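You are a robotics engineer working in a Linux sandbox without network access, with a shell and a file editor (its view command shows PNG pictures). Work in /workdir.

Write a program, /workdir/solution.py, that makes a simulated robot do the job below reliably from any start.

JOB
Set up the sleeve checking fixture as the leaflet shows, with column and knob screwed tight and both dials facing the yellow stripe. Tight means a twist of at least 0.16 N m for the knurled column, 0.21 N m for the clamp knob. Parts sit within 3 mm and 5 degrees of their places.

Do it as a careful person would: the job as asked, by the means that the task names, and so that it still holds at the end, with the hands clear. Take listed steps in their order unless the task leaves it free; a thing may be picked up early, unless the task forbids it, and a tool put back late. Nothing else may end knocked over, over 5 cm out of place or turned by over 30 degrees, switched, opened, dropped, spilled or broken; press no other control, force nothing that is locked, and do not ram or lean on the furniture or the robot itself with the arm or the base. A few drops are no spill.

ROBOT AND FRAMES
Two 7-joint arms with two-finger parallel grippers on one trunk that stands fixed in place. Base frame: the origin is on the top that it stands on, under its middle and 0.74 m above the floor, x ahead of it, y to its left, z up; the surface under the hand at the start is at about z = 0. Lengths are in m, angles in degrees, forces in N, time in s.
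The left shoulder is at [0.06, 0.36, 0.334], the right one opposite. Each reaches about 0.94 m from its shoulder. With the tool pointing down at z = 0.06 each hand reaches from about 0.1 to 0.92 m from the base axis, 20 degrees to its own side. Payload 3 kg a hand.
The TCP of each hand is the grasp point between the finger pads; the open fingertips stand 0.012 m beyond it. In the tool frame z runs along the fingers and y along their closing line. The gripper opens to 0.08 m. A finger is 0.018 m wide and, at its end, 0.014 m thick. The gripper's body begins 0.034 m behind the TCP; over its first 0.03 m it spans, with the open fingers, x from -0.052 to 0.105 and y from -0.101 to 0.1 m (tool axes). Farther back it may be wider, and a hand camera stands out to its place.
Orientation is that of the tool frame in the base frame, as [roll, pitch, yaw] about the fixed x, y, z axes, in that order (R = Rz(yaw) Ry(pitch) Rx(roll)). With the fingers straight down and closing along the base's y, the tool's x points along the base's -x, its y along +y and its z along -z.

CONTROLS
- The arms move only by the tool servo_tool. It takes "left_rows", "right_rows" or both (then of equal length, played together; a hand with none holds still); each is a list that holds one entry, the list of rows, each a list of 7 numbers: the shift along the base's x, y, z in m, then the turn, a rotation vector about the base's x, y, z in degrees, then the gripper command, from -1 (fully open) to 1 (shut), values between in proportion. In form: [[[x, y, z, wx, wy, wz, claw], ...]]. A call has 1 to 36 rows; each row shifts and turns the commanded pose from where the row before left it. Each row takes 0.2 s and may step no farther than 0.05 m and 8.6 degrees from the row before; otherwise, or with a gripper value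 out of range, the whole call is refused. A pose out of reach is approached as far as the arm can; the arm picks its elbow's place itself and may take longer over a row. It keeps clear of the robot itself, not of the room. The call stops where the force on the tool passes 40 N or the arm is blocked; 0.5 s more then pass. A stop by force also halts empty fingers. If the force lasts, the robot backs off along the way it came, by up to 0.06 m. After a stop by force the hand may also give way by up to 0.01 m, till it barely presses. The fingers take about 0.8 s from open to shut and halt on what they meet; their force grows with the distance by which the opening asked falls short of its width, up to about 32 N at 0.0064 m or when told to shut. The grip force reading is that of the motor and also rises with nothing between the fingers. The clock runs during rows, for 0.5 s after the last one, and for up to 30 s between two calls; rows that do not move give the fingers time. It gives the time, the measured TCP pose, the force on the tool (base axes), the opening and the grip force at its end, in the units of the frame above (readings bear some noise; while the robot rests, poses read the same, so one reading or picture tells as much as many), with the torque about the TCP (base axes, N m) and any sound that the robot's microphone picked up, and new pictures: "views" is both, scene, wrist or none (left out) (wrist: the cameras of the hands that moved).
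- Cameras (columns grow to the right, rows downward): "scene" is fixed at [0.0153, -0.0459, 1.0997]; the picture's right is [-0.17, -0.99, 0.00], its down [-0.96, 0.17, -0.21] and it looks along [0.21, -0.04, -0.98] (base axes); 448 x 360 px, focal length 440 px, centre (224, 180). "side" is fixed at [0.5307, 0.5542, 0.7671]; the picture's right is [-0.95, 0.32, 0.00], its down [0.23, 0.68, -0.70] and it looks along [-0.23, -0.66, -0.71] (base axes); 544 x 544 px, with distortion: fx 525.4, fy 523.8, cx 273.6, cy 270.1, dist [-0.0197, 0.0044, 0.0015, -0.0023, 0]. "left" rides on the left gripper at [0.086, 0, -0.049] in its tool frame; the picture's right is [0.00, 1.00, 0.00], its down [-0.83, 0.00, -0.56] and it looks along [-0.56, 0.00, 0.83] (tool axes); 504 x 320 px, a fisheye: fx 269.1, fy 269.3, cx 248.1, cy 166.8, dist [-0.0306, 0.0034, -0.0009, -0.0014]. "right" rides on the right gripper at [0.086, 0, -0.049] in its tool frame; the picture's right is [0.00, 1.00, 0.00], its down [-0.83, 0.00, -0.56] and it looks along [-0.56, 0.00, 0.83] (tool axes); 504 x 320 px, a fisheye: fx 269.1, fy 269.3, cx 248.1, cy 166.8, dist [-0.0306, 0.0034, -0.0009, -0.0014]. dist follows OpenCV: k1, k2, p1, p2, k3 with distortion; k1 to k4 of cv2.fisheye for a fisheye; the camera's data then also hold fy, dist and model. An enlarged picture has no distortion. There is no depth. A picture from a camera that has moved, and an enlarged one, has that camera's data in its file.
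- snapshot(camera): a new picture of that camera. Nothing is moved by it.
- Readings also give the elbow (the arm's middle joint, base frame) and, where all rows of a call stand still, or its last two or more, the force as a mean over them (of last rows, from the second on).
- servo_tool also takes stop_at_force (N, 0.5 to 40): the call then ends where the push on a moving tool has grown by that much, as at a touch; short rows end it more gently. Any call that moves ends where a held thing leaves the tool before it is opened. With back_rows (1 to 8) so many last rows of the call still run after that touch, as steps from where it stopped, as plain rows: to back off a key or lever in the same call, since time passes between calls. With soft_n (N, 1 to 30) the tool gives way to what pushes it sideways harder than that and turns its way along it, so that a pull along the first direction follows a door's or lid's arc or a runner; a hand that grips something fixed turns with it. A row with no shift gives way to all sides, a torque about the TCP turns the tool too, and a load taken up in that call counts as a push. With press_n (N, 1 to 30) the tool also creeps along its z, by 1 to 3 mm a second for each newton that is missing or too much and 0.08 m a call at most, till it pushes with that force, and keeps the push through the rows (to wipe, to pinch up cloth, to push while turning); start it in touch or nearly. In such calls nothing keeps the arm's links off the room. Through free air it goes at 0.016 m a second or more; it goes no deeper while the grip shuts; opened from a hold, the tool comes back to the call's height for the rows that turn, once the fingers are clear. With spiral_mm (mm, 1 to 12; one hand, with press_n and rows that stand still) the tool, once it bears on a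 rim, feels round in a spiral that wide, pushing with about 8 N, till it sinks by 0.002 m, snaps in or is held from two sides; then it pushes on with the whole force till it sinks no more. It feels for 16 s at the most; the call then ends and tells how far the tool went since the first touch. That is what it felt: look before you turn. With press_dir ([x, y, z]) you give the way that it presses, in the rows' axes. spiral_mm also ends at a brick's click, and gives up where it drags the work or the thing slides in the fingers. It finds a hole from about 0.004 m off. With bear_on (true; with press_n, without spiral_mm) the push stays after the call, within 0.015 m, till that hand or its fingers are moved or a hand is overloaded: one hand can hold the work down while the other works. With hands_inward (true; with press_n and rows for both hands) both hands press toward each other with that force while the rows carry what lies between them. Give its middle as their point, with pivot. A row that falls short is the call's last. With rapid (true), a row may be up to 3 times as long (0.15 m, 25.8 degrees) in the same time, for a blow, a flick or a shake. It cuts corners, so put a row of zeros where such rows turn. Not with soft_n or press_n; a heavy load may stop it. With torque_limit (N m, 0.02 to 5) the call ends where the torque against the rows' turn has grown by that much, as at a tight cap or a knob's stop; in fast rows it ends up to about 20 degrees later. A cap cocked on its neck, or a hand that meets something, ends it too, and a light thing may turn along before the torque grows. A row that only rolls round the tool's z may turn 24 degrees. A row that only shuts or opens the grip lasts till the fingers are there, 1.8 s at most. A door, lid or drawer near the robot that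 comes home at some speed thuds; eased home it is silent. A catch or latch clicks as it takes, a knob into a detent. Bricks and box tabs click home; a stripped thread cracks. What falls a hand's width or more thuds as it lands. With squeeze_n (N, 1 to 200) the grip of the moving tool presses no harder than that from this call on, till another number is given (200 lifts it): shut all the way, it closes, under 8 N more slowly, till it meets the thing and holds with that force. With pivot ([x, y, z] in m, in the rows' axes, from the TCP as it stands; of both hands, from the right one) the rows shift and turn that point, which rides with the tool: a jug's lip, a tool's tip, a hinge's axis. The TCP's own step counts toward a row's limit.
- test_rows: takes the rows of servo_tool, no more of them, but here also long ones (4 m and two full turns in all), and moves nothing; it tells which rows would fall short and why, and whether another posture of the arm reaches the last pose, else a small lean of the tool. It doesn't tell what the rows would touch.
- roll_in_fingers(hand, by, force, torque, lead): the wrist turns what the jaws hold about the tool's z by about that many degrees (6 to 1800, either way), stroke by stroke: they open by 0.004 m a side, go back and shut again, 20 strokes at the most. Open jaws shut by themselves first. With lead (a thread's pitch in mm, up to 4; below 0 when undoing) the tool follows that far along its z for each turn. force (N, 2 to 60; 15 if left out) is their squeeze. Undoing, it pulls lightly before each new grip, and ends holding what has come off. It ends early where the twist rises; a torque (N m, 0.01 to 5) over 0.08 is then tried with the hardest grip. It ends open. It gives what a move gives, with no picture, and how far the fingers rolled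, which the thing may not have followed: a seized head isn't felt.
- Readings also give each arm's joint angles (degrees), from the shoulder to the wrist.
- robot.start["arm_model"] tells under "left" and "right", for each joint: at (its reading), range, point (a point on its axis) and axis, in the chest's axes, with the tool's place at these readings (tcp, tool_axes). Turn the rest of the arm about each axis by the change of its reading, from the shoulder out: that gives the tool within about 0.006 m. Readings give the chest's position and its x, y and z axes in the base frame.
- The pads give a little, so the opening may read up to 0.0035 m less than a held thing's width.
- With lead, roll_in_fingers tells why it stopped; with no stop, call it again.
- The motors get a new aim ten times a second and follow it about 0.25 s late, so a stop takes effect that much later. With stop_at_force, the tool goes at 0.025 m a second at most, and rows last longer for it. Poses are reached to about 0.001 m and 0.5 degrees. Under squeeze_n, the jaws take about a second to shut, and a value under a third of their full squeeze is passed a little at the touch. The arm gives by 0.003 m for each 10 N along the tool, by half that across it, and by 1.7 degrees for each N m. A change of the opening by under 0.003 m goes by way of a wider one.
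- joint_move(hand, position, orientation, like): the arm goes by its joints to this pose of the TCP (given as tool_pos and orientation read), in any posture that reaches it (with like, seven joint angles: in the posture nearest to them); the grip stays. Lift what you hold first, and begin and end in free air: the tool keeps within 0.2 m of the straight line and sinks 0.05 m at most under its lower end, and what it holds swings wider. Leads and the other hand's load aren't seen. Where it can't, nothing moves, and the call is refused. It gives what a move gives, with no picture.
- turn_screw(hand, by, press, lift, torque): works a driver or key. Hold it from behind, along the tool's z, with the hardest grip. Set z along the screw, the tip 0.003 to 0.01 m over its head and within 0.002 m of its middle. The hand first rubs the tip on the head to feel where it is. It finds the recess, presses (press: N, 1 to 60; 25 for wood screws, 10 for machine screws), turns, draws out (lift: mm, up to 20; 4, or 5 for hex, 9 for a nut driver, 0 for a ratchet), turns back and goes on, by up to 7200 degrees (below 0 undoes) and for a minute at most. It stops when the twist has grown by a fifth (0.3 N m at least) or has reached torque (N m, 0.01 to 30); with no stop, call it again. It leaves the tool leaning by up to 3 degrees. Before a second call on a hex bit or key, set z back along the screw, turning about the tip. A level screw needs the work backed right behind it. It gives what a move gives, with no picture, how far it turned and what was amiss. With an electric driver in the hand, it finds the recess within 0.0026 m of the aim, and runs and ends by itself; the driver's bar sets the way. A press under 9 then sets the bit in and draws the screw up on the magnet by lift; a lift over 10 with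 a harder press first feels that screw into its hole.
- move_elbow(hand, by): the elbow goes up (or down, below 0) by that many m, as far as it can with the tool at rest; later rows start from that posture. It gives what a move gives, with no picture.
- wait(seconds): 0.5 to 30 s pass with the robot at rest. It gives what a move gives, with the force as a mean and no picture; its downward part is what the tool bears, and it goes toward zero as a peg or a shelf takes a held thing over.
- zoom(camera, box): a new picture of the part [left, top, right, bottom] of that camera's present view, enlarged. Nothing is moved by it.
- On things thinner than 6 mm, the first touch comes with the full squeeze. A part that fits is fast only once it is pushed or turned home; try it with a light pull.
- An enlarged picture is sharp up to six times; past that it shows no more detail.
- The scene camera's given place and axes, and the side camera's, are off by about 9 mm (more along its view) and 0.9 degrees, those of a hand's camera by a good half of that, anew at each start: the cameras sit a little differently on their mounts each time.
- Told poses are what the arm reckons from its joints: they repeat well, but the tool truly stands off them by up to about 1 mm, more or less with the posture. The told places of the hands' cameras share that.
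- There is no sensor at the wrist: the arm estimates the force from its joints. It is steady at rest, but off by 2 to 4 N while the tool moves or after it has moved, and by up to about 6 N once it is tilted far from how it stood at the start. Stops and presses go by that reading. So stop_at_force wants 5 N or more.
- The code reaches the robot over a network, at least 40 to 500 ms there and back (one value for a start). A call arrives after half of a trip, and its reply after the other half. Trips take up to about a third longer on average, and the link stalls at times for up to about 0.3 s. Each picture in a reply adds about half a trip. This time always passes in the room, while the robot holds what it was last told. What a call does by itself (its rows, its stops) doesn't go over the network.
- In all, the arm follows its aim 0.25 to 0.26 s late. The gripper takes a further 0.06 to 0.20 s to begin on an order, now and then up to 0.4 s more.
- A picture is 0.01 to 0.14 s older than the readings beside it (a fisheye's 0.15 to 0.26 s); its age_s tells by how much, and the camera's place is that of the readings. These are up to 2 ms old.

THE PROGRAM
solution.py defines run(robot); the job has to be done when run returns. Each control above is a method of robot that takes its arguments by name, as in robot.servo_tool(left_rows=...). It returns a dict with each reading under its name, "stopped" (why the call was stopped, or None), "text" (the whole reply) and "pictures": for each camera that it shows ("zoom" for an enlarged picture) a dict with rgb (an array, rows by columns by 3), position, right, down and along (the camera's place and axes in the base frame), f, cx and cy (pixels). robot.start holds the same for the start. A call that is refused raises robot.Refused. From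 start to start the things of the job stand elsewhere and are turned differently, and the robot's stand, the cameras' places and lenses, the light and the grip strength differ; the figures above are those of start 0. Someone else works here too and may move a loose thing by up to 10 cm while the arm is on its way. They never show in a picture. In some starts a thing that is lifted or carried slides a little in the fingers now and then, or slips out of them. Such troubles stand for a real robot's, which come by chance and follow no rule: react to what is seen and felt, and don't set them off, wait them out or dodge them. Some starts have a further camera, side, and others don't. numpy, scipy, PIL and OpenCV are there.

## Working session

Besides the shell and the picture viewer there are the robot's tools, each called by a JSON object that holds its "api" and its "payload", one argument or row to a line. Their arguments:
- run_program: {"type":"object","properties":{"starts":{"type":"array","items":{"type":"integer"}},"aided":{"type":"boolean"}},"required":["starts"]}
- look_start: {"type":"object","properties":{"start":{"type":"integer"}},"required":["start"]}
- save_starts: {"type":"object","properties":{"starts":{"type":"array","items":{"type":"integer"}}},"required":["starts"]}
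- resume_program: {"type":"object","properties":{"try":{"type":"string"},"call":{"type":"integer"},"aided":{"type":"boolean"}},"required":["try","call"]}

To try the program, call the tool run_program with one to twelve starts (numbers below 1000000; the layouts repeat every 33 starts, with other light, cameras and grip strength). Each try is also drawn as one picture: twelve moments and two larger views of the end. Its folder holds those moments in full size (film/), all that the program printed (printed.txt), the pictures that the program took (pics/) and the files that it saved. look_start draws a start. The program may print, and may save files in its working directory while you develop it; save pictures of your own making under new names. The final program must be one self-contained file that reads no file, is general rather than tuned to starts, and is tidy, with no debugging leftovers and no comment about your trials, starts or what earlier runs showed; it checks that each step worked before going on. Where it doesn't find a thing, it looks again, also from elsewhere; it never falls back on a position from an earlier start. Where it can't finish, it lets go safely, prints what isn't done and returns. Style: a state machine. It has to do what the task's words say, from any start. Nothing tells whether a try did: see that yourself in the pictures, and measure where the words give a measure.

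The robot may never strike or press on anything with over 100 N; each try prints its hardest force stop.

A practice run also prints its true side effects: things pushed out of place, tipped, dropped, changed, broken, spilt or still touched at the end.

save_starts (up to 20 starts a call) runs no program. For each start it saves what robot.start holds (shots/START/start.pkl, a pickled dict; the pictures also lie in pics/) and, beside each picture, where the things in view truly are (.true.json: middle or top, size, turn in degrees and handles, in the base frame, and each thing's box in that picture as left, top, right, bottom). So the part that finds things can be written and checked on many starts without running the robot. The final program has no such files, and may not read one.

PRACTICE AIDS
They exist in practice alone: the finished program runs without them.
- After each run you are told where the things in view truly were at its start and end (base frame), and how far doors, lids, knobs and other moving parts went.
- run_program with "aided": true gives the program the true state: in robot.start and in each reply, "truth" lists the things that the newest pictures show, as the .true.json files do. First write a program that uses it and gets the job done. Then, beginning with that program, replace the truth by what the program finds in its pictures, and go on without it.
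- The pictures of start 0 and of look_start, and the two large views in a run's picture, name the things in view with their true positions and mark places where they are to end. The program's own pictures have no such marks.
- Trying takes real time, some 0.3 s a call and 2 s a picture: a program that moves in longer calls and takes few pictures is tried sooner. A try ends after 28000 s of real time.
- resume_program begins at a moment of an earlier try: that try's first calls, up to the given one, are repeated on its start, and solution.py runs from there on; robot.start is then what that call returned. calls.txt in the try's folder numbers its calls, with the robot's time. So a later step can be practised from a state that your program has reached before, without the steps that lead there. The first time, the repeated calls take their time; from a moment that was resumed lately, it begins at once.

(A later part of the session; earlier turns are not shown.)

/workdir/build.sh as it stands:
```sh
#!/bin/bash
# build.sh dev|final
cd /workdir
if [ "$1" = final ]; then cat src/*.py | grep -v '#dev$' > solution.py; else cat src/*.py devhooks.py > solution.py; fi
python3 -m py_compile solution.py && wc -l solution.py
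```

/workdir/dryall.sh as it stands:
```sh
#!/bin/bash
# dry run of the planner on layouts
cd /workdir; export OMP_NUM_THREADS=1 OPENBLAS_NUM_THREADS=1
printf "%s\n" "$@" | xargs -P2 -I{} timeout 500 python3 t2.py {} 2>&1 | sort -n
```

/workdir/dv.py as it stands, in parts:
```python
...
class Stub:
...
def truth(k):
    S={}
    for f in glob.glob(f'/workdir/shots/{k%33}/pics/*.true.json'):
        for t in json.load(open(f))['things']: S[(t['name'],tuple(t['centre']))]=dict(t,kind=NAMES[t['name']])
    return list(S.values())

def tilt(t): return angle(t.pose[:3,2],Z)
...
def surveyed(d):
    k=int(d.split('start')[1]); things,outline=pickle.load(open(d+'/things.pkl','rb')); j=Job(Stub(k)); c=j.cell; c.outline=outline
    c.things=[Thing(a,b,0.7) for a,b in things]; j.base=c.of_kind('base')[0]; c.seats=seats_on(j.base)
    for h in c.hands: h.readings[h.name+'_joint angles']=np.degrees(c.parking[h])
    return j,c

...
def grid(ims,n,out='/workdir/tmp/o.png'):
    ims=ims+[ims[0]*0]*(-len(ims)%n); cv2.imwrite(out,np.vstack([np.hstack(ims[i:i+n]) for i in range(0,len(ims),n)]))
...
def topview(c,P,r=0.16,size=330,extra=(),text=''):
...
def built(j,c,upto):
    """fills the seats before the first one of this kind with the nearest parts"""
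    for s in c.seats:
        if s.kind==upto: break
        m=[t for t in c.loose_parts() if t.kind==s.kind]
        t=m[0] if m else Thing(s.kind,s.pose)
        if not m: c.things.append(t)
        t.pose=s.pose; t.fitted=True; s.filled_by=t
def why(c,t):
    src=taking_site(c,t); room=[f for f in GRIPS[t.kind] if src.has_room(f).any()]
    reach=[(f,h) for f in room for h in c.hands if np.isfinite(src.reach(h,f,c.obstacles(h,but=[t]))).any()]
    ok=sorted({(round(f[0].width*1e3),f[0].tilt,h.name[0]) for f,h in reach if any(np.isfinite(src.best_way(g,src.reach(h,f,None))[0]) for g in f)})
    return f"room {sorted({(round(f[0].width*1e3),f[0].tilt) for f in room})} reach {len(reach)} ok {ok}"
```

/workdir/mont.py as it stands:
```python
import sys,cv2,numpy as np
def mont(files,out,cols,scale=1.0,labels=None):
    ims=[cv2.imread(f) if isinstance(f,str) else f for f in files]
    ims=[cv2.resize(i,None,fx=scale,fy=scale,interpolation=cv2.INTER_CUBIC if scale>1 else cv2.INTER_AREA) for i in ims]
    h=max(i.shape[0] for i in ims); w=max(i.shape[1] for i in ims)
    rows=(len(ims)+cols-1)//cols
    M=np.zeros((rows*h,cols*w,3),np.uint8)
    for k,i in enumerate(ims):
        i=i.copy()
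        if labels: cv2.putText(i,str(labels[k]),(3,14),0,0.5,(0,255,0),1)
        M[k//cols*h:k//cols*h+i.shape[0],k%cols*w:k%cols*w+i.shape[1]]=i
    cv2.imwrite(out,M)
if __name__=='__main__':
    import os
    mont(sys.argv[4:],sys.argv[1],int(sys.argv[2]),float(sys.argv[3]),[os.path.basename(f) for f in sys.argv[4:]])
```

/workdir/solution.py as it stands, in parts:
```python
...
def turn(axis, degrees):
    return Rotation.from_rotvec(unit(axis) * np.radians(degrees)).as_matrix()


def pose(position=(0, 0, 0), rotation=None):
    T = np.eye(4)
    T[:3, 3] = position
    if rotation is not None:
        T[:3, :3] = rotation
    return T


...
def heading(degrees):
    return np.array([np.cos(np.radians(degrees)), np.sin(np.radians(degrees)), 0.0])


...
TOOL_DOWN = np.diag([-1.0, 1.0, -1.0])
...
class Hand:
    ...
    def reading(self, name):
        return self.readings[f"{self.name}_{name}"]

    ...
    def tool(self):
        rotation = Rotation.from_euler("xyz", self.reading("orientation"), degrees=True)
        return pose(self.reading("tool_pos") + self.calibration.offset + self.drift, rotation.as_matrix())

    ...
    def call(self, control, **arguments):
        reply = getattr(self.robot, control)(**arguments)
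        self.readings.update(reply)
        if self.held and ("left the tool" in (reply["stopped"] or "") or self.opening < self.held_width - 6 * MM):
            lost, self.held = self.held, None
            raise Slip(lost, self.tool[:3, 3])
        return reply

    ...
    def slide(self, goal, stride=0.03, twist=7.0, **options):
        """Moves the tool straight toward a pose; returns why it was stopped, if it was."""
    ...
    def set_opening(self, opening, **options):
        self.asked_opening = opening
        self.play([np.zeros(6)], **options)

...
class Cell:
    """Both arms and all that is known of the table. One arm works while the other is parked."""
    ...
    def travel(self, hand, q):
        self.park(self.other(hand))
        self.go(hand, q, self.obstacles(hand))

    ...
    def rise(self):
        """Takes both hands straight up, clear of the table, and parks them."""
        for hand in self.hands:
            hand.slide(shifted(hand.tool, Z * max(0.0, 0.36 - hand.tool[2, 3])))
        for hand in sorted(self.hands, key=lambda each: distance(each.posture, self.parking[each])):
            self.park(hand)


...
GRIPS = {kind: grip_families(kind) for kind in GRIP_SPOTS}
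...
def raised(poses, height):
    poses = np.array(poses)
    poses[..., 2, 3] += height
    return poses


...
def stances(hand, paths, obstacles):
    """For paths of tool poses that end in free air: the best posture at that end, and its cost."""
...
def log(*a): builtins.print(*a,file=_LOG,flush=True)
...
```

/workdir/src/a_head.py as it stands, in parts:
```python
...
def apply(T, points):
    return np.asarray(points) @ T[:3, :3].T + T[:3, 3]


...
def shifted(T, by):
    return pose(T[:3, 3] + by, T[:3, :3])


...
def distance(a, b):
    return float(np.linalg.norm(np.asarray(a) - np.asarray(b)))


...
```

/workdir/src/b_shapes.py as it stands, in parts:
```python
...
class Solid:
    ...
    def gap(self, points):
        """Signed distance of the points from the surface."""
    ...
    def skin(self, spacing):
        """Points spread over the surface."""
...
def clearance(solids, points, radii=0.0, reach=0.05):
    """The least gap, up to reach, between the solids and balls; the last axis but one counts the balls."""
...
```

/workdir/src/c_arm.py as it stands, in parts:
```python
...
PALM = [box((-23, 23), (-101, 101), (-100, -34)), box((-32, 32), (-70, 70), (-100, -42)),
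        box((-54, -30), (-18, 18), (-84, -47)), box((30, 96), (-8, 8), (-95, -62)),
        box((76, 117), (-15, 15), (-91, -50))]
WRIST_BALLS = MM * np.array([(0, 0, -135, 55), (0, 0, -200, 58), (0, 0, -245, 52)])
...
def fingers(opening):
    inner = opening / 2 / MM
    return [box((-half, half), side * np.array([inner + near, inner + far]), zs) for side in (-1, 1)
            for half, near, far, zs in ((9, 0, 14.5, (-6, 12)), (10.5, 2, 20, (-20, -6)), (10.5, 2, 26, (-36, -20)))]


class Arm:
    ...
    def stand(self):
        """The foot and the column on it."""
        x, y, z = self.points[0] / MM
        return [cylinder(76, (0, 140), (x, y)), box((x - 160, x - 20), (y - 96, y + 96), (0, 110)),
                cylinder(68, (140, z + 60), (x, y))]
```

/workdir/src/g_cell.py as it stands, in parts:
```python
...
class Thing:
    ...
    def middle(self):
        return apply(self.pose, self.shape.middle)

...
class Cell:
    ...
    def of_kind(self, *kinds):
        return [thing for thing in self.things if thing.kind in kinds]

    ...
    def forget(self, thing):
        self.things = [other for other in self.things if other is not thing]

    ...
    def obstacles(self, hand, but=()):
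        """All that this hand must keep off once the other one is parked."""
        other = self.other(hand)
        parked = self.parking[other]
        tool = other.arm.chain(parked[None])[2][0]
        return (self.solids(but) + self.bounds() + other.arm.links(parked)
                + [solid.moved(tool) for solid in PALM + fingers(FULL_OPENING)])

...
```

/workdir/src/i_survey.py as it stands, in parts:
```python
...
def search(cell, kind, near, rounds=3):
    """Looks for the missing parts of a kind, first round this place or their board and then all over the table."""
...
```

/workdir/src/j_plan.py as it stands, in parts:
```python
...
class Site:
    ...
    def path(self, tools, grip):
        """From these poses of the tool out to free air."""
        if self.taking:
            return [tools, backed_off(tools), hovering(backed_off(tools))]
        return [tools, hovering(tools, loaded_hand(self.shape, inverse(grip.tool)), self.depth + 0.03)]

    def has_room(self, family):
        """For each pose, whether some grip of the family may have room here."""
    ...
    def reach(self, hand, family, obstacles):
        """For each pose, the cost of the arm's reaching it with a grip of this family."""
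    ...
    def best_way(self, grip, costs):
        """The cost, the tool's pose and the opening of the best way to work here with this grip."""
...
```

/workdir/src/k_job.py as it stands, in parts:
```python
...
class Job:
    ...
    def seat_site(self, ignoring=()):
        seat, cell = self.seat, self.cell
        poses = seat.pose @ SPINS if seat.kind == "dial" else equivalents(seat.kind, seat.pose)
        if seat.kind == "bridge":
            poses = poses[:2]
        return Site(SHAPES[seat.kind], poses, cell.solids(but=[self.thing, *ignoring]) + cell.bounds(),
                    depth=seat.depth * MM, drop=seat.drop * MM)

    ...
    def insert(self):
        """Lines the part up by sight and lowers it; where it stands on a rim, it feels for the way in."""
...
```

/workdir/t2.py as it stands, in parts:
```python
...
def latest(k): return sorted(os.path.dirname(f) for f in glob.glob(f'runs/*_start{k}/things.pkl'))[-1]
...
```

```bash
cd /workdir && cat > t5.py <<'E'
from dv import *
from t2 import latest
ims=[]
for a in sys.argv[1:]:
    k,kind,*n=a.split(':'); j,c=surveyed(latest(int(k)))
    t=c.of_kind(kind)[0] if not n else min(c.of_kind(kind),key=lambda t:distance(t.middle[:2],[float(v) for v in n]))
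    built(j,c,kind); print(a,t.middle.round(4),round(tilt(t),1),why(c,t)); ims.append(topview(c,t.middle,size=300,text=a))
grid(ims,4)
E
timeout 300 python3 t5.py 2:washer 3:washer 8:bridge 8:washer 9:bush:0.2:0.357 9:dial:0.486:-0.096 9:button:0.28:0.047; python3 -c "
from dv import *
from t2 import latest
j,c=surveyed(latest(7)); print([(t.middle.round(3),round(tilt(t))) for t in c.of_kind('button')]); print([(t['centre'],t['tilt']) for t in truth(7) if t['kind']=='button']);print([(t['centre'],t['tilt']) for t in truth(9) if t['kind']=='button'])"
```

```text
2:washer [ 0.4999 -0.3126  0.004 ] 180.0 room [(26, -20), (26, -10)] reach 2 ok []
3:washer [ 0.0513 -0.0745  0.004 ] 0.0 room [(26, -20), (26, -10)] reach 1 ok []
8:bridge [ 0.2164 -0.1063  0.0085] 15.4 room [] reach 0 ok []
8:washer [ 0.1552 -0.2806  0.004 ] 0.0 room [(26, -20), (26, -10)] reach 0 ok []
9:bush:0.2:0.357 [0.1998 0.3566 0.01  ] 0.0 room [(20, -30), (20, -20), (20, -10), (20, 0), (20, 10), (20, 20), (20, 30), (20, 38), (20, 45), (20, 52)] reach 2 ok []
9:dial:0.486:-0.096 [ 0.4863 -0.0956  0.0174] 99.8 room [(44, -128), (44, -120)] reach 4 ok []
9:button:0.28:0.047 [0.28   0.0469 0.0037] 68.2 room [] reach 0 ok []
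[(array([0.433, 0.201, 0.012]), 0), (array([0.171, 0.408, 0.012]), 0), (array([0.26 , 0.293, 0.007]), 90)]
[([0.26, 0.293, 0.007], 90), ([0.434, 0.201, 0.012], 0), ([0.171, 0.408, 0.012], 0)]
[([0.232, 0.162, 0.012], 0), ([0.287, 0.529, 0.012], 0), ([0.428, 0.361, 0.017], 10)]
```

View /workdir/tmp/o.png

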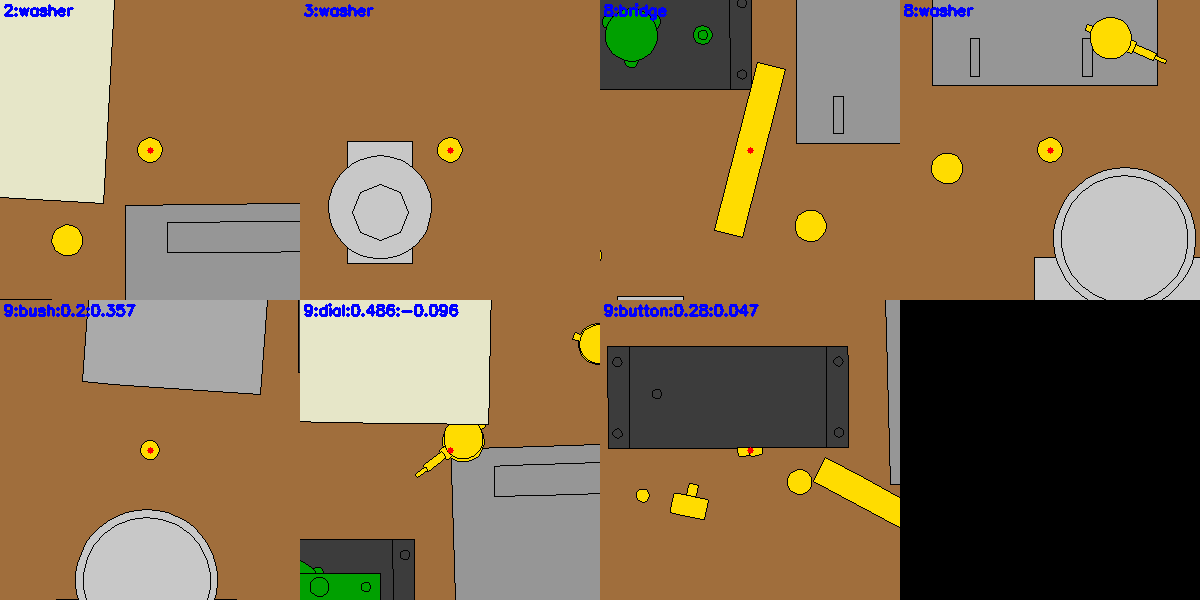

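```bash
cd /workdir && ./dryall.sh 11 12 13 14 15 16 17 18 19 20 21 22 23 24 26 27 28 29 30 31 32 | sed 's/ turn:-\?[0-9]\+//g'
```

```text
11 but>TABLE/-71 but but>TABLE/-71 but>TABLE/-71 but>TABLE/-71 but>TABLE/-71 but>TABLE/-71 but>TABLE/-71 but>TABLE/-71 but>TABLE/-71 but>TABLE/-71 but>TABLE/-71 but>TABLE/-71 but>TABLE/-71 but>TABLE/-71 but>TABLE/-71 State.GIVE_UP turn:FAIL turn:FAIL [24s]
12 but but but/-10 spi col pil sle bri was kno bus bus dia/-10 dia/-45 [9s]
13 but but but spi/59 col>TABLE/-30 col pil sle bri was kno bus bus/30:6s dia/-45 dia/-65:c22 [16s]
14 but but but/-30 spi/30 col pil sle/-20 bri was kno bus bus/20:6s FAIL(dial@[0.188, -0.032, 0.024] for dial 1s) dia/-52 [22s]
15 but/-10 but/-10 but/38:6s spi/-38 col pil sle bri was kno>TABLE/45 kno bus bus FAIL(dial@[0.495, -0.209, 0.009] for dial 2s) dia/-80 [21s]
16 but/45 but but spi/30 col pil sle bri was/30 kno bus/10 bus dia>TABLE/105:c19 dia/-52 dia/-52 [19s]
17 but>TABLE/-59 but>TABLE/-59 but>TABLE/-59 but>TABLE/-59 but>TABLE/-59 but>TABLE/-59 but>TABLE/-59 but>TABLE/-59 but>TABLE/-59 but>TABLE/-59 but>TABLE/-59 but>TABLE/-59 but>TABLE/-59 but>TABLE/-59 State.GIVE_UP turn:FAIL turn:FAIL [21s]
18 but but but/10 spi col dia>TABLE/-52 pil sle/-10 FAIL(bridge@[0.214, -0.31, 0.011] for bridge 0s) was kno bus bus/-30 dia>TABLE/90:c19 dia>TABLE/105 dia>TABLE/105 dia>TABLE/105 dia>TABLE/105 dia>TABLE/105 dia>TABLE/105 dia>TABLE/105 dia>TABLE/105 dia>TABLE/105 dia>TABLE/105 dia>TABLE/105 dia>TABLE/105 dia>TABLE/105 State.GIVE_UP turn:FAIL turn:FAIL [26s]
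19 but but but/-20 spi col pil sle bri was kno>TABLE/52 kno bus bus dia/-80:c19 dia/-52:c18 [15s]
20 but but but/30 spi col pil sle bri was kno>TABLE/-10 kno bus bus/-10 dia/-52 dia/-38 [16s]
21 but but but spi col>TABLE/20 col pil sle bri was kno bus bus dia>TABLE/-90 dia/-45 dia/-65 [15s]
22 but but/20 but/52 spi col pil/20 sle/20 bri/30 FAIL(washer@[0.305, -0.052, 0.006] for washer 0s) kno>TABLE/-10 kno bus bus/-10 dia/-71 dia/65 [22s]
23 but/-30 but/-30:7s but spi col>TABLE/-45 col pil/10 sle/59 bri was kno bus bus dia/80 FAIL(dial@[0.423, -0.186, 0.014] for dial 1s) [22s]
24 but but but spi col>TABLE/38 col pil sle bri FAIL(washer@[0.046, 0.452, 0.007] for washer 0s) FAIL(dial@[0.457, -0.124, 0.009] for knob 0s) kno bus bus dia/-52 missing-dial [11s]
26 but but but spi/30 col pil/20 sle FAIL(bridge@[0.206, -0.073, 0.006] for bridge 6s) was/10 kno bus bus/-10 dia/-80:c28 dia/-52 [19s]
27 but but but spi/-38 col pil sle bri/20 was kno>TABLE/30 kno bus bus/52:c19 dia/-71:c19 dia>TABLE/-105:c21 dia/90:c19 [18s]
28 but but/-30 but/38:7s spi col>TABLE/38 col pil sle bri was kno bus FAIL(bush@[0.171, 0.381, 0.01] for bush 2s) dia>TABLE/-90 dia/-45 dia>TABLE/-105 dia/-80 [23s]
29 but but but spi/-10 col pil sle bri was kno bus bus/52:c22 FAIL(dial@[0.425, 0.089, 0.009] for dial 6s) dia/-45 [17s]
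30 but but but spi col>TABLE/-38 col pil/10 sle bri was/-20 kno bus bus dia/80 dia/-45 [12s]
31 FAIL(button@[0.448, -0.168, 0.008] for button 0s) but but spi col FAIL(washer@[0.161, -0.424, 0.012] for pillar 1s) pil/65 sle/-20 bri/20 missing-washer kno bus bus dia/-59:c18 dia/80:c18 [12s]
32 but but FAIL(button@[0.209, 0.295, 0.008] for button 1s) spi col pil sle bri was FAIL(knob@[0.172, -0.36, 0.011] for knob 1s) bus bus dia/-80:c19 FAIL(dial@[0.181, -0.442, 0.018] for dial 0s) [11s]
```

```bash
cd /workdir && cat > tmp/d3.py <<'E'
import sys; sys.path.insert(0,'/workdir')
from dv import *
from t2 import latest
for k in (7,11,17,31,32):
    j,c=surveyed(latest(k)); t=max(c.of_kind('button'),key=tilt); j.thing=t
    for o in c.of_kind('button'):
        if o is not t: c.forget(o)
    print(k,t.middle.round(3),round(tilt(t)),why(c,t))
    for s in c.seats[:3]:
        j.seat=s; site=j.seat_site(); out=[]
        for f in GRIPS['button']:
            if 50<abs(f[0].tilt)<=90:
                r=site.has_room(f).sum(); re=[np.isfinite(site.reach(h,f,c.obstacles(h,but=[t]))).sum() for h in c.hands]
                ok=[sum(np.isfinite(site.best_way(g,site.reach(h,f,None))[0]) for g in f) for h in c.hands]
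                if r: out.append(f'{f[0].tilt}:{r},{sum(re)},{sum(ok)}')
        print('   ',s.place,' '.join(out))
E
timeout 500 python3 tmp/d3.py
```

```text
7 [0.26  0.293 0.007] 90 room [(14, -105), (14, -90), (14, -80), (14, -71), (14, -65), (14, -59), (14, -52), (14, -45), (14, 80), (14, 90), (14, 105), (14, 120), (14, 128), (24, 0)] reach 5 ok [(14, 120, 'l'), (14, 120, 'r')]
    (-28, 0, 9) 52:24,33,26 59:9,5,26 65:7,5,23 71:5,0,0
    (14, 24.25, 9) 52:24,27,26 59:8,4,0 65:5,0,0 71:4,0,0
    (14, -24.25, 9) 52:24,38,26 59:8,4,0 65:3,0,0
11 [0.383 0.124 0.008] 90 room [(14, -105), (14, -90), (14, -80), (14, -71), (14, -65), (14, -59), (14, 71), (14, 80), (14, 90), (14, 105), (14, 120)] reach 21 ok [(14, -105, 'r'), (14, -90, 'l'), (14, -90, 'r'), (14, -80, 'l'), (14, -80, 'r'), (14, -71, 'l'), (14, -71, 'r'), (14, 71, 'l'), (14, 71, 'r'), (14, 80, 'l'), (14, 80, 'r'), (14, 90, 'l'), (14, 90, 'r'), (14, 105, 'l'), (14, 105, 'r')]
    (-28, 0, 9) 52:24,42,26 59:8,10,26 65:7,5,26 71:5,3,4
    (14, 24.25, 9) 52:21,30,22 59:4,2,0
    (14, -24.25, 9) 52:21,34,22 59:4,6,0
17 [ 0.299 -0.176  0.031] 89 room [(14, -128), (14, -120), (14, -105), (14, -90), (14, -80), (14, -71), (14, -65), (14, -59), (14, -52), (14, -45), (14, -38), (14, -30), (14, 52), (14, 59), (14, 65), (14, 71), (14, 80), (14, 90), (14, 105), (14, 120), (14, 128), (14, 135), (24, 0)] reach 29 ok [(14, -120, 'l'), (14, -120, 'r'), (14, -105, 'l'), (14, -105, 'r'), (14, -90, 'l'), (14, -80, 'l'), (14, -71, 'l'), (14, -65, 'l'), (14, -59, 'l'), (14, 71, 'l'), (14, 80, 'l'), (14, 80, 'r'), (14, 90, 'l'), (14, 105, 'l'), (14, 105, 'r'), (14, 120, 'l'), (14, 120, 'r'), (14, 128, 'l'), (14, 128, 'r'), (14, 135, 'l'), (14, 135, 'r'), (24, 0, 'l'), (24, 0, 'r')]
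    (-28, 0, 9) 52:24,34,26 59:9,9,26 65:7,4,20 71:5,0,0
    (14, 24.25, 9) 52:24,37,26 59:8,6,0 65:6,0,0 71:5,0,0
    (14, -24.25, 9) 52:24,34,26 59:8,4,0 65:6,0,0 71:5,0,0
31 [ 0.448 -0.168  0.008] 90 room [(24, 0)] reach 2 ok [(24, 0, 'l'), (24, 0, 'r')]
    (-28, 0, 9) 52:22,32,26 59:6,5,6 65:3,2,0
    (14, 24.25, 9) 52:24,41,26 59:8,6,0 65:6,2,0 71:5,0,0
    (14, -24.25, 9) 52:24,37,26 59:8,4,0 65:6,1,0 71:5,0,0
32 [0.209 0.295 0.008] 89 room [(14, -90), (14, -80), (14, -71), (14, 120)] reach 0 ok []
    (-28, 0, 9) 52:19,32,16 59:3,2,0 65:2,2,0 71:1,1,0
    (14, 24.25, 9) 52:24,32,26 59:7,4,0 65:5,0,0 71:4,0,0
    (14, -24.25, 9) 52:24,34,26 59:8,4,0 65:6,0,0 71:3,0,0
```

```bash
cd /workdir && timeout 500 python3 t5.py 18:bridge 26:bridge 14:dial:0.188:-0.032 15:dial:0.495:-0.209 23:dial:0.423:-0.186 24:knob 29:dial:0.425:0.089 32:dial:0.181:-0.442 32:knob 32:button:0.209:0.295 28:bush:0.171:0.381 31:button:0.448:-0.168
```

```text
18:bridge [ 0.2144 -0.3103  0.0106] 23.3 room [] reach 0 ok []
26:bridge [ 0.2063 -0.0734  0.006 ] 0.0 room [(28, -10), (28, 0), (28, 10), (28, 20), (28, 30)] reach 15 ok []
14:dial:0.188:-0.032 [ 0.188  -0.0317  0.0236] 98.3 room [(18, -59)] reach 2 ok []
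15:dial:0.495:-0.209 [ 0.495  -0.2089  0.009 ] 90.0 room [(8, -80), (44, -71)] reach 3 ok []
23:dial:0.423:-0.186 [ 0.4232 -0.1864  0.0141] 93.2 room [(44, 105)] reach 2 ok []
24:knob [ 0.4899 -0.1116  0.0105] 3.5 room [(33, -20), (33, -10), (33, 0), (33, 10), (33, 20), (33, 30), (33, 38), (33, 45), (33, 52)] reach 15 ok [(33, -20, 'l'), (33, -20, 'r'), (33, 0, 'l'), (33, 0, 'r'), (33, 30, 'l'), (33, 30, 'r'), (33, 38, 'l'), (33, 38, 'r')]
29:dial:0.425:0.089 [0.4246 0.0893 0.009 ] 90.0 room [(8, 135), (44, -105), (44, -65), (44, -59), (44, 105)] reach 10 ok []
32:dial:0.181:-0.442 [ 0.1805 -0.4419  0.0176] 71.5 room [] reach 0 ok []
32:knob [ 0.1718 -0.3598  0.0105] 2.4 room [(33, -30), (33, -20), (33, -10), (33, 30), (33, 38), (33, 45), (33, 52)] reach 0 ok []
32:button:0.209:0.295 [0.2092 0.2946 0.008 ] 89.3 room [(14, -90), (14, -80), (14, -71), (14, 120)] reach 0 ok []
28:bush:0.171:0.381 [0.1708 0.3813 0.01  ] 0.0 room [(20, -30), (20, -20), (20, -10), (20, 38), (20, 45), (20, 52)] reach 0 ok []
31:button:0.448:-0.168 [ 0.4479 -0.1685  0.0078] 90.1 room [(24, 0)] reach 2 ok [(24, 0, 'l'), (24, 0, 'r')]
```

View /workdir/tmp/o.png

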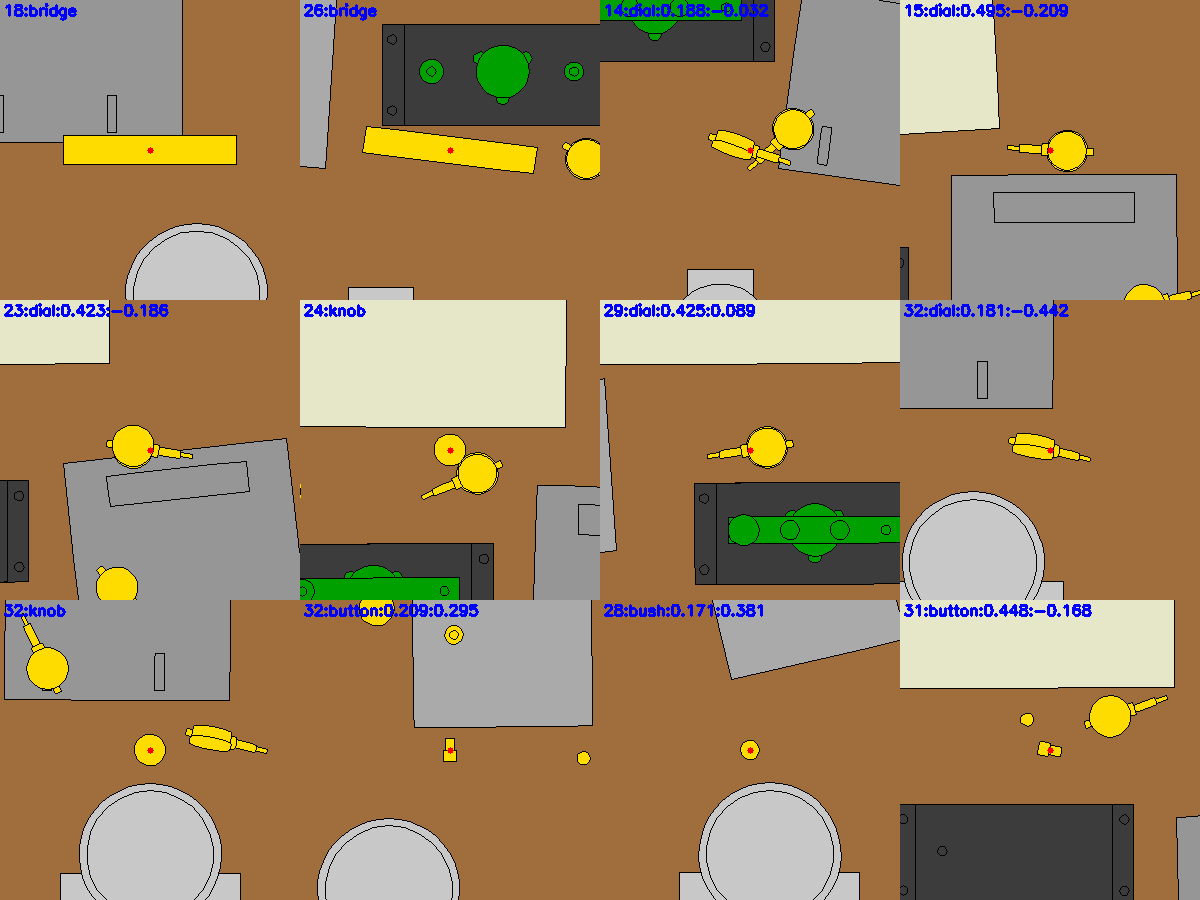

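```bash
cd /workdir && cat > tmp/exp1.py <<'E'

def run(robot):
    import pickle
    c=Cell(robot); c.rise(); out=[]
    foot=np.array([0.06,-0.36,0.0])
    n=0
    for hand,azs in ((c.hands[0],(90,60,30)),(c.hands[1],(0,50))):
        for az in azs:
            for tilt,twist in ((0,0),(0,180),(0,90),(-20,0),(-20,35),(45,180),(45,145),(52,210)):
                out_dir=heading(az)
                # tool x (camera side) points outward for twist 0
                R=turn(Z,az+twist+180)@turn(Y,tilt)@TOOL_DOWN
                start=pose(foot+0.25*out_dir+0.03*Z,R)
                q,cost=stances(hand,[raised(start,0.0)[None],raised(start,0.2)[None]],c.obstacles(hand))
                if not np.isfinite(cost[0]): log(hand.name,az,tilt,twist,'unreachable'); continue
                try: c.travel(hand,q[0])
                except Setback as e: log('no way'); continue
                d=start[:3,3]-hand.tool[:3,3]
                rows=[[*map(float,d),0,0,0,0.0]]+[[*map(float,-0.005*out_dir),0,0,0,0.0]]*33
                r=robot.test_rows(**{hand.name+'_rows':[rows]})
                out.append((hand.name,az,tilt,twist,start,r['text']))
                log(hand.name,az,tilt,twist,'tool x',R[:,0].round(2),'z',R[:,2].round(2),r['text'][:700] if n<3 else r['text'][:260]); n+=1
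    pickle.dump(out,open('out.pkl','wb'))
E
./build.sh dev && cat tmp/exp1.py >> solution.py
```

```text
2477 solution.py
```

{"api": "run_program", "payload": {
  "starts": [28],
  "aided": true
}}

```text
start 28: the program ran to its end; ended at 94 s after 59 calls; force stops 0; side effects: none; picture: runs/025_start28/film.png
truly, at the start (base frame, m): rest button middle [0.218, 0.502, 0.012], turned 148.0 degrees; rest button middle [0.198, 0.186, 0.012], turned -43.0 degrees; rest button middle [0.112, 0.249, 0.012], turned -19.0 degrees; centring spigot middle [0.436, 0.068, 0.017], turned 104.0 degrees; guide pillar middle [0.351, 0.38, 0.05], turned -77.0 degrees; master sleeve middle [0.573, -0.221, 0.015], turned 178.0 degrees; gauge bridge middle [0.322, -0.183, 0.014], turned 81.0 degrees; thick washer middle [0.418, -0.348, 0.011], turned 129.0 degrees; stem bush middle [0.171, 0.382, 0.01], turned 19.0 degrees; dial gauge middle [0.18, -0.22, 0.009], turned -72.0 degrees; stem bush middle [0.44, 0.135, 0.01], turned -81.0 degrees; dial gauge middle [0.472, 0.001, 0.009], turned 86.0 degrees; knurled column middle [0.255, -0.398, 0.045], turned -108.0 degrees; clamp knob middle [0.147, -0.138, 0.01], turned 119.0 degrees; fixture leaflet middle [0.615, 0.07, 0.133], turned -90.0 degrees; gauge parts board middle [0.345, -0.225, 0.024], turned -90.0 degrees
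truly, at the end (base frame, m): rest button middle [0.218, 0.502, 0.012], turned 148.0 degrees; rest button middle [0.198, 0.186, 0.012], turned -43.0 degrees; rest button middle [0.112, 0.249, 0.012], turned -19.0 degrees; centring spigot middle [0.436, 0.068, 0.017], turned 104.0 degrees; guide pillar middle [0.351, 0.38, 0.05], turned -77.0 degrees; master sleeve middle [0.573, -0.221, 0.015], turned 178.0 degrees; gauge bridge middle [0.322, -0.183, 0.014], turned 81.0 degrees; thick washer middle [0.418, -0.348, 0.011], turned 129.0 degrees; stem bush middle [0.171, 0.382, 0.01], turned 19.0 degrees; dial gauge middle [0.18, -0.22, 0.009], turned -72.0 degrees; stem bush middle [0.44, 0.135, 0.01], turned -81.0 degrees; dial gauge middle [0.472, 0.001, 0.009], turned 86.0 degrees; knurled column middle [0.255, -0.398, 0.045], turned -108.0 degrees; clamp knob middle [0.147, -0.138, 0.01], turned 119.0 degrees; gauge parts board middle [0.345, -0.225, 0.024], turned -90.0 degrees
```

```bash
cd /workdir && cut -c1-800 runs/025_start28/log.txt | head -12
```

```text
left 90 0 0 unreachable
left 90 0 180 unreachable
left 90 0 90 unreachable
left 90 -20 0 unreachable
left 90 -20 35 unreachable
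left 90 45 180 unreachable
left 90 45 145 unreachable
left 90 52 210 unreachable
left 60 0 0 tool x [0.5  0.87 0.  ] z [ 0.  0. -1.] left hand would fall short: row 18, 19, 20, 21, 22, 23, 24, 25, 26, 27, 28, 29, 30, 31, 32, 33, 34 (row 18: the arm would meet the other arm; short by 0.004 m and 0.0 degrees; no clear posture reaches the last pose from here)
left 60 0 180 tool x [-0.5  -0.87  0.  ] z [ 0.  0. -1.] left hand would fall short: row 9, 10, 11, 12, 13, 14, 15, 16, 17, 18, 19, 20, 21, 22, 23, 24, 25, 26, 27, 28, 29, 30, 31, 32, 33, 34 (row 9: the arm would meet the robot's body; short by 0.004 m and 0.0 degrees; no clear posture reaches the last pose from here)
      exc left joint_move it found no way there; nothing moved
no way
```

```bash
cd /workdir && sed 's/row [0-9, ]*(/(/; s/hand would fall short//; s/no clear posture reaches the last pose from here/NCP/' runs/025_start28/log.txt | tail -n +9 | cut -c1-220; cat > tmp/d4.py <<'E'
import sys; sys.path.insert(0,'/workdir')
from dv import *
import re
c=Cell(Stub(28)); foot=np.array([0.06,-0.36,0]); st=c.hands[1].arm.stand()
for name,az,tilt,twist,start,text in pickle.load(open('runs/025_start28/out.pkl','rb')):
    m=re.search(r'\(row (\d+): (.*?); short by ([\d.]+)',text)
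    if not m: continue
    n=int(m.group(1))-1; r=0.25-0.005*n+float(m.group(3)); T=shifted(start,-(0.25-r)*heading(az))
    gaps=[[round(1e3*clearance([s],apply(T,p.skin(0.005)),reach=0.2)) for p in PALM+fingers(0.04)[:1]] for s in (st[0],st[2])]
    print(name,az,tilt,twist,'r',round(r*1e3),m.group(2)[14:],gaps,[round(1e3*float(min(s.gap(apply(T,b[:3]))for s in st)-b[3])) for b in WRIST_BALLS])
E
timeout 100 python3 tmp/d4.py
```

```text
left 60 0 0 tool x [0.5  0.87 0.  ] z [ 0.  0. -1.] left : (row 18: the arm would meet the other arm; short by 0.004 m and 0.0 degrees; NCP)
left 60 0 180 tool x [-0.5  -0.87  0.  ] z [ 0.  0. -1.] left : (row 9: the arm would meet the robot's body; short by 0.004 m and 0.0 degrees; NCP)
      exc left joint_move it found no way there; nothing moved
no way
left 60 -20 0 tool x [ 0.47  0.81 -0.34] z [-0.17 -0.3  -0.94] left : (row 25: the arm would meet the robot's body; short by 0.007 m and 0.0 degrees; NCP)
left 60 -20 35 unreachable
left 60 45 180 tool x [-0.35 -0.61  0.71] z [-0.35 -0.61 -0.71] left : (row 25: the arm would meet the robot's body; short by 0.007 m and 0.0 degrees; NCP)
left 60 45 145 tool x [-0.64 -0.3   0.71] z [-0.64 -0.3  -0.71] left : (row 25: the arm would meet the robot's body; short by 0.007 m and 0.0 degrees; NCP)
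left 60 52 210 unreachable
left 30 0 0 tool x [0.87 0.5  0.  ] z [ 0.  0. -1.] left : (row 21: the arm would meet the robot's body; short by 0.005 m and 0.0 degrees; NCP)
left 30 0 180 tool x [-0.87 -0.5   0.  ] z [ 0.  0. -1.] left : (row 10: the arm would meet the robot's body; short by 0.007 m and 0.0 degrees; NCP)
left 30 0 90 tool x [-0.5   0.87  0.  ] z [ 0.  0. -1.] left : (row 11: the arm would meet the robot's body; short by 0.007 m and 0.0 degrees; NCP)
left 30 -20 0 tool x [ 0.81  0.47 -0.34] z [-0.3  -0.17 -0.94] left : (row 24: the arm would meet the other arm; short by 0.004 m and 0.0 degrees; NCP)
left 30 -20 35 tool x [ 0.4   0.85 -0.34] z [-0.14 -0.31 -0.94] left : (row 24: the arm would meet the robot's body; short by 0.005 m and 0.0 degrees; NCP)
left 30 45 180 tool x [-0.61 -0.35  0.71] z [-0.61 -0.35 -0.71] left : (row 25: the arm would meet the robot's body; short by 0.006 m and 0.0 degrees; NCP)
left 30 45 145 tool x [-0.7   0.06  0.71] z [-0.7   0.06 -0.71] left : (row 25: the arm would meet the robot's body; short by 0.007 m and 0.0 degrees; NCP)
left 30 52 210 tool x [-0.31 -0.53  0.79] z [-0.39 -0.68 -0.62] left : (row 26: the arm would meet the robot's body; short by 0.007 m and 0.0 degrees; NCP)
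right 0 0 0 unreachable
right 0 0 180 unreachable
right 0 0 90 unreachable
right 0 -20 0 tool x [ 0.94 -0.   -0.34] z [-0.34  0.   -0.94] right : (row 13: joint 4, 7 at its end (1 is at the shoulder); short by 0.004 m and 0.0 degrees; NCP)
right 0 -20 35 tool x [ 0.77  0.54 -0.34] z [-0.28 -0.2  -0.94] right : (row 11: the arm would meet the robot's body; short by 0.003 m and 0.0 degrees; NCP)
right 0 45 180 unreachable
right 0 45 145 tool x [-0.58  0.41  0.71] z [-0.58  0.41 -0.71] right : (row 25: the arm would meet the robot's body; short by 0.006 m and 0.0 degrees; NCP)
right 0 52 210 unreachable
right 50 0 0 unreachable
right 50 0 180 unreachable
right 50 0 90 unreachable
right 50 -20 0 tool x [ 0.6   0.72 -0.34] z [-0.22 -0.26 -0.94] right : (row 13: joint 4, 7 at its end (1 is at the shoulder); short by 0.003 m and 0.0 degrees; NCP)
right 50 -20 35 tool x [ 0.08  0.94 -0.34] z [-0.03 -0.34 -0.94] right : (row 12: the arm would meet the robot's body; short by 0.008 m and 0.0 degrees; NCP)
right 50 45 180 tool x [-0.45 -0.54  0.71] z [-0.45 -0.54 -0.71] right : (row 25: the arm would meet the robot's body; short by 0.007 m and 0.0 degrees; NCP)
right 50 45 145 tool x [-0.68 -0.18  0.71] z [-0.68 -0.18 -0.71] right : (row 25: the arm would meet the robot's body; short by 0.007 m and 0.0 degrees; NCP)
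right 50 52 210 tool x [-0.11 -0.61  0.79] z [-0.14 -0.78 -0.62] right : (row 26: the arm would meet the robot's body; short by 0.005 m and 0.0 degrees; NCP)
left 60 0 0 r 169 meet the other arm [[70, 61, 39, 123, 169, 85], [79, 70, 54, 132, 178, 140]] [41, 43, 49]
left 60 0 180 r 214 meet the robot's body [[115, 106, 168, 42, 21, 130], [124, 115, 178, 52, 35, 173]] [85, 88, 94]
left 60 -20 0 r 137 meet the robot's body [[51, 45, 26, 110, 150, 50], [80, 71, 49, 133, 179, 120]] [54, 80, 101]
left 60 45 180 r 137 meet the robot's body [[69, 68, 116, 37, 16, 48], [104, 96, 158, 45, 22, 121]] [102, 147, 190]
left 60 45 145 r 137 meet the robot's body [[44, 44, 101, 37, 17, 31], [86, 77, 147, 45, 23, 112]] [91, 134, 176]
left 30 0 0 r 155 meet the robot's body [[56, 47, 25, 109, 155, 72], [65, 56, 42, 118, 164, 131]] [28, 29, 35]
left 30 0 180 r 212 meet the robot's body [[113, 104, 166, 40, 19, 128], [122, 113, 176, 50, 33, 171]] [83, 86, 92]
left 30 0 90 r 207 meet the robot's body [[30, 61, 116, 125, 131, 97], [39, 70, 126, 134, 140, 148]] [79, 81, 87]
left 30 -20 0 r 139 meet the other arm [[53, 47, 29, 113, 152, 52], [82, 73, 51, 135, 181, 121]] [56, 82, 103]
left 30 -20 35 r 140 meet the robot's body [[29, 24, 26, 103, 138, 36], [59, 50, 46, 125, 167, 113]] [50, 74, 94]
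left 30 45 180 r 136 meet the robot's body [[68, 67, 115, 36, 15, 47], [103, 95, 157, 44, 21, 120]] [101, 146, 189]
left 30 45 145 r 137 meet the robot's body [[44, 44, 102, 37, 17, 31], [86, 77, 147, 45, 23, 112]] [91, 134, 176]
left 30 52 210 r 132 meet the robot's body [[51, 52, 101, 43, 24, 56], [92, 84, 151, 51, 28, 124]] [99, 146, 190]
right 0 -20 0 r 194 its end (1 is at the shoulder) [[108, 103, 84, 168, 200, 107], [133, 124, 102, 186, 200, 158]] [110, 137, 158]
right 0 -20 35 r 203 meet the robot's body [[81, 82, 89, 166, 198, 98], [108, 104, 106, 184, 200, 151]] [112, 136, 156]
right 0 45 145 r 136 meet the robot's body [[43, 43, 101, 36, 16, 30], [86, 77, 146, 44, 22, 111]] [90, 133, 175]
right 50 -20 0 r 193 its end (1 is at the shoulder) [[107, 101, 82, 167, 200, 106], [132, 123, 101, 185, 200, 157]] [109, 136, 157]
right 50 -20 35 r 203 meet the robot's body [[81, 82, 88, 166, 198, 98], [108, 104, 106, 184, 200, 151]] [112, 136, 156]
right 50 45 180 r 137 meet the robot's body [[69, 68, 116, 37, 16, 48], [104, 96, 158, 45, 22, 121]] [102, 147, 190]
right 50 45 145 r 137 meet the robot's body [[44, 44, 102, 37, 17, 31], [86, 77, 147, 45, 23, 112]] [91, 134, 176]
right 50 52 210 r 130 meet the robot's body [[49, 50, 99, 41, 23, 54], [91, 83, 149, 49, 26, 123]] [97, 144, 188]
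```

```bash
cd /workdir && cat > tmp/exp1.py <<'E'

def run(robot):
    import pickle
    c=Cell(robot); c.rise(); out=[]
    foot=np.array([0.06,-0.36,0.0])
    hand=c.hands[0]
    for az in (30,):
        for tilt,twist,z in ((50,180,.02),(53,180,.02),(56,180,.022),(59,180,.025),(65,180,.033),(56,200,.022),(56,160,.022),(56,215,.022),(-15,0,.016),(-22,0,.018),(-26,0,.024),(-22,20,.018),(80,180,.06)):
            out_dir=heading(az)
            R=turn(Z,az+twist+180)@turn(Y,tilt)@TOOL_DOWN
            start=pose(foot+0.17*out_dir+z*Z,R)
            q,cost=stances(hand,[raised(start,0.0)[None],raised(start,0.2)[None]],[])
            if not np.isfinite(cost[0]): log(hand.name,az,tilt,twist,'unreachable'); continue
            try: c.travel(hand,q[0])
            except Setback as e: log('no way'); continue
            d=start[:3,3]-hand.tool[:3,3]
            for claw in (0.0,):
                rows=[[*map(float,d),0,0,0,claw]]+[[*map(float,-0.0025*out_dir),0,0,0,claw]]*35
                r=robot.test_rows(**{hand.name+'_rows':[rows]})
                out.append((hand.name,az,tilt,twist,start,r['text']))
    pickle.dump(out,open('out.pkl','wb'))
    # touch the table
    spot=np.array([0.42,0.56,0.0]); touches=[]
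    hand.set_opening(0.02)
    for tilt,roll in ((0,0),(20,0),(45,0),(52,0),(56,0),(60,0),(70,0),(80,0),(-20,0),(-26,0),(-32,0),(-45,0),(0,15),(0,25),(0,35),(30,25),(50,15),(50,-15)):
        best=None
        for yaw in (0,-30,30,-60,60,90,-90,180):
            T=pose(spot+0.09*Z,turn(Z,yaw)@turn(Y,tilt)@TOOL_DOWN@turn(X,roll))
            q,cost=stances(hand,[raised(T,-0.05)[None],raised(T,0.15)[None]],[])
            if np.isfinite(cost[0]) and (best is None or cost[0]<best[0]): best=cost[0],q[0],T
        if best is None: log('touch',tilt,roll,'unreachable'); continue
        try: c.travel(hand,best[1])
        except Setback as e: log('no way'); continue
        T=best[2]; pts=np.vstack([s.skin(0.01) for s in PALM+fingers(0.02)]); low=-(pts@T[2,:3]).min()
        T[2,3]=low+0.006; hand.slide(T,stop_at_force=8)
        st=hand.slide(raised(T,-0.02),stride=0.001,stop_at_force=6)
        hand.call('wait',seconds=0.5)
        H=hand.tool; log('touch',tilt,roll,'model',round(-(pts@H[2,:3]).min()*1e3,1),'z',round(H[2,3]*1e3,1),hand.reading('wrist_force'),(st or '')[:40],H[:2,3].round(3),H[:3,2].round(2))
        hand.slide(raised(H,0.18))
E
./build.sh dev && cat tmp/exp1.py >> solution.py; python3 -c "
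from dv import *
for k in (26,17,12,0,2,31): print(k,[(t['kind'],t['centre']) for t in truth(k) if t['centre'][1]>0.2])"
```

```text
2477 solution.py
26 [('bush', [0.41, 0.222, 0.01])]
17 []
12 [('button', [0.211, 0.245, 0.012]), ('spigot', [0.548, 0.241, 0.017]), ('pillar', [0.345, 0.25, 0.05])]
0 [('button', [0.483, 0.202, 0.012]), ('button', [0.565, 0.208, 0.012]), ('pillar', [0.308, 0.283, 0.05])]
2 [('pillar', [0.247, 0.209, 0.05]), ('bush', [0.423, 0.327, 0.01])]
31 []
```

{"api": "run_program", "payload": {
  "starts": [17],
  "aided": true
}}

```text
start 17: the program ran to its end; ended at 417 s after 147 calls; force stops 0; side effects: none; picture: runs/026_start17/film.png
truly, at the start (base frame, m): rest button middle [0.136, -0.028, 0.012], turned 111.0 degrees; rest button middle [0.461, 0.057, 0.007], turned 94.0 degrees; rest button middle [0.557, 0.182, 0.012], turned -110.0 degrees; centring spigot middle [0.48, 0.182, 0.017], turned 175.0 degrees; guide pillar middle [0.345, 0.2, 0.05], turned -90.0 degrees; master sleeve middle [0.084, -0.474, 0.015], turned 129.0 degrees; gauge bridge middle [0.228, -0.324, 0.014], turned -168.0 degrees; thick washer middle [0.193, -0.201, 0.004], turned 21.0 degrees; stem bush middle [0.222, -0.058, 0.01], turned 11.0 degrees; dial gauge middle [0.353, -0.265, 0.014], turned 94.0 degrees; stem bush middle [0.148, 0.116, 0.01], turned 77.0 degrees; dial gauge middle [0.526, -0.396, 0.009], turned 33.0 degrees; knurled column middle [0.412, -0.596, 0.013], turned -1.0 degrees; clamp knob middle [0.424, -0.319, 0.018], turned 162.0 degrees; fixture leaflet middle [0.604, -0.1, 0.133], turned -90.0 degrees; pin block middle [0.34, 0.15, 0.01], turned -90.0 degrees
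truly, at the end (base frame, m): rest button middle [0.136, -0.028, 0.012], turned 111.0 degrees; rest button middle [0.461, 0.057, 0.007], turned 94.0 degrees; rest button middle [0.557, 0.182, 0.012], turned -110.0 degrees; centring spigot middle [0.48, 0.182, 0.017], turned 175.0 degrees; guide pillar middle [0.345, 0.2, 0.05], turned -90.0 degrees; master sleeve middle [0.084, -0.474, 0.015], turned 129.0 degrees; gauge bridge middle [0.228, -0.324, 0.014], turned -168.0 degrees; thick washer middle [0.193, -0.201, 0.004], turned 21.0 degrees; stem bush middle [0.222, -0.058, 0.01], turned 11.0 degrees; dial gauge middle [0.353, -0.265, 0.014], turned 94.0 degrees; stem bush middle [0.148, 0.116, 0.01], turned 77.0 degrees; dial gauge middle [0.526, -0.396, 0.009], turned 33.0 degrees; knurled column middle [0.412, -0.596, 0.013], turned -1.0 degrees; clamp knob middle [0.424, -0.319, 0.018], turned 162.0 degrees; gauge parts board middle [0.345, -0.425, 0.024], turned -90.0 degrees
```

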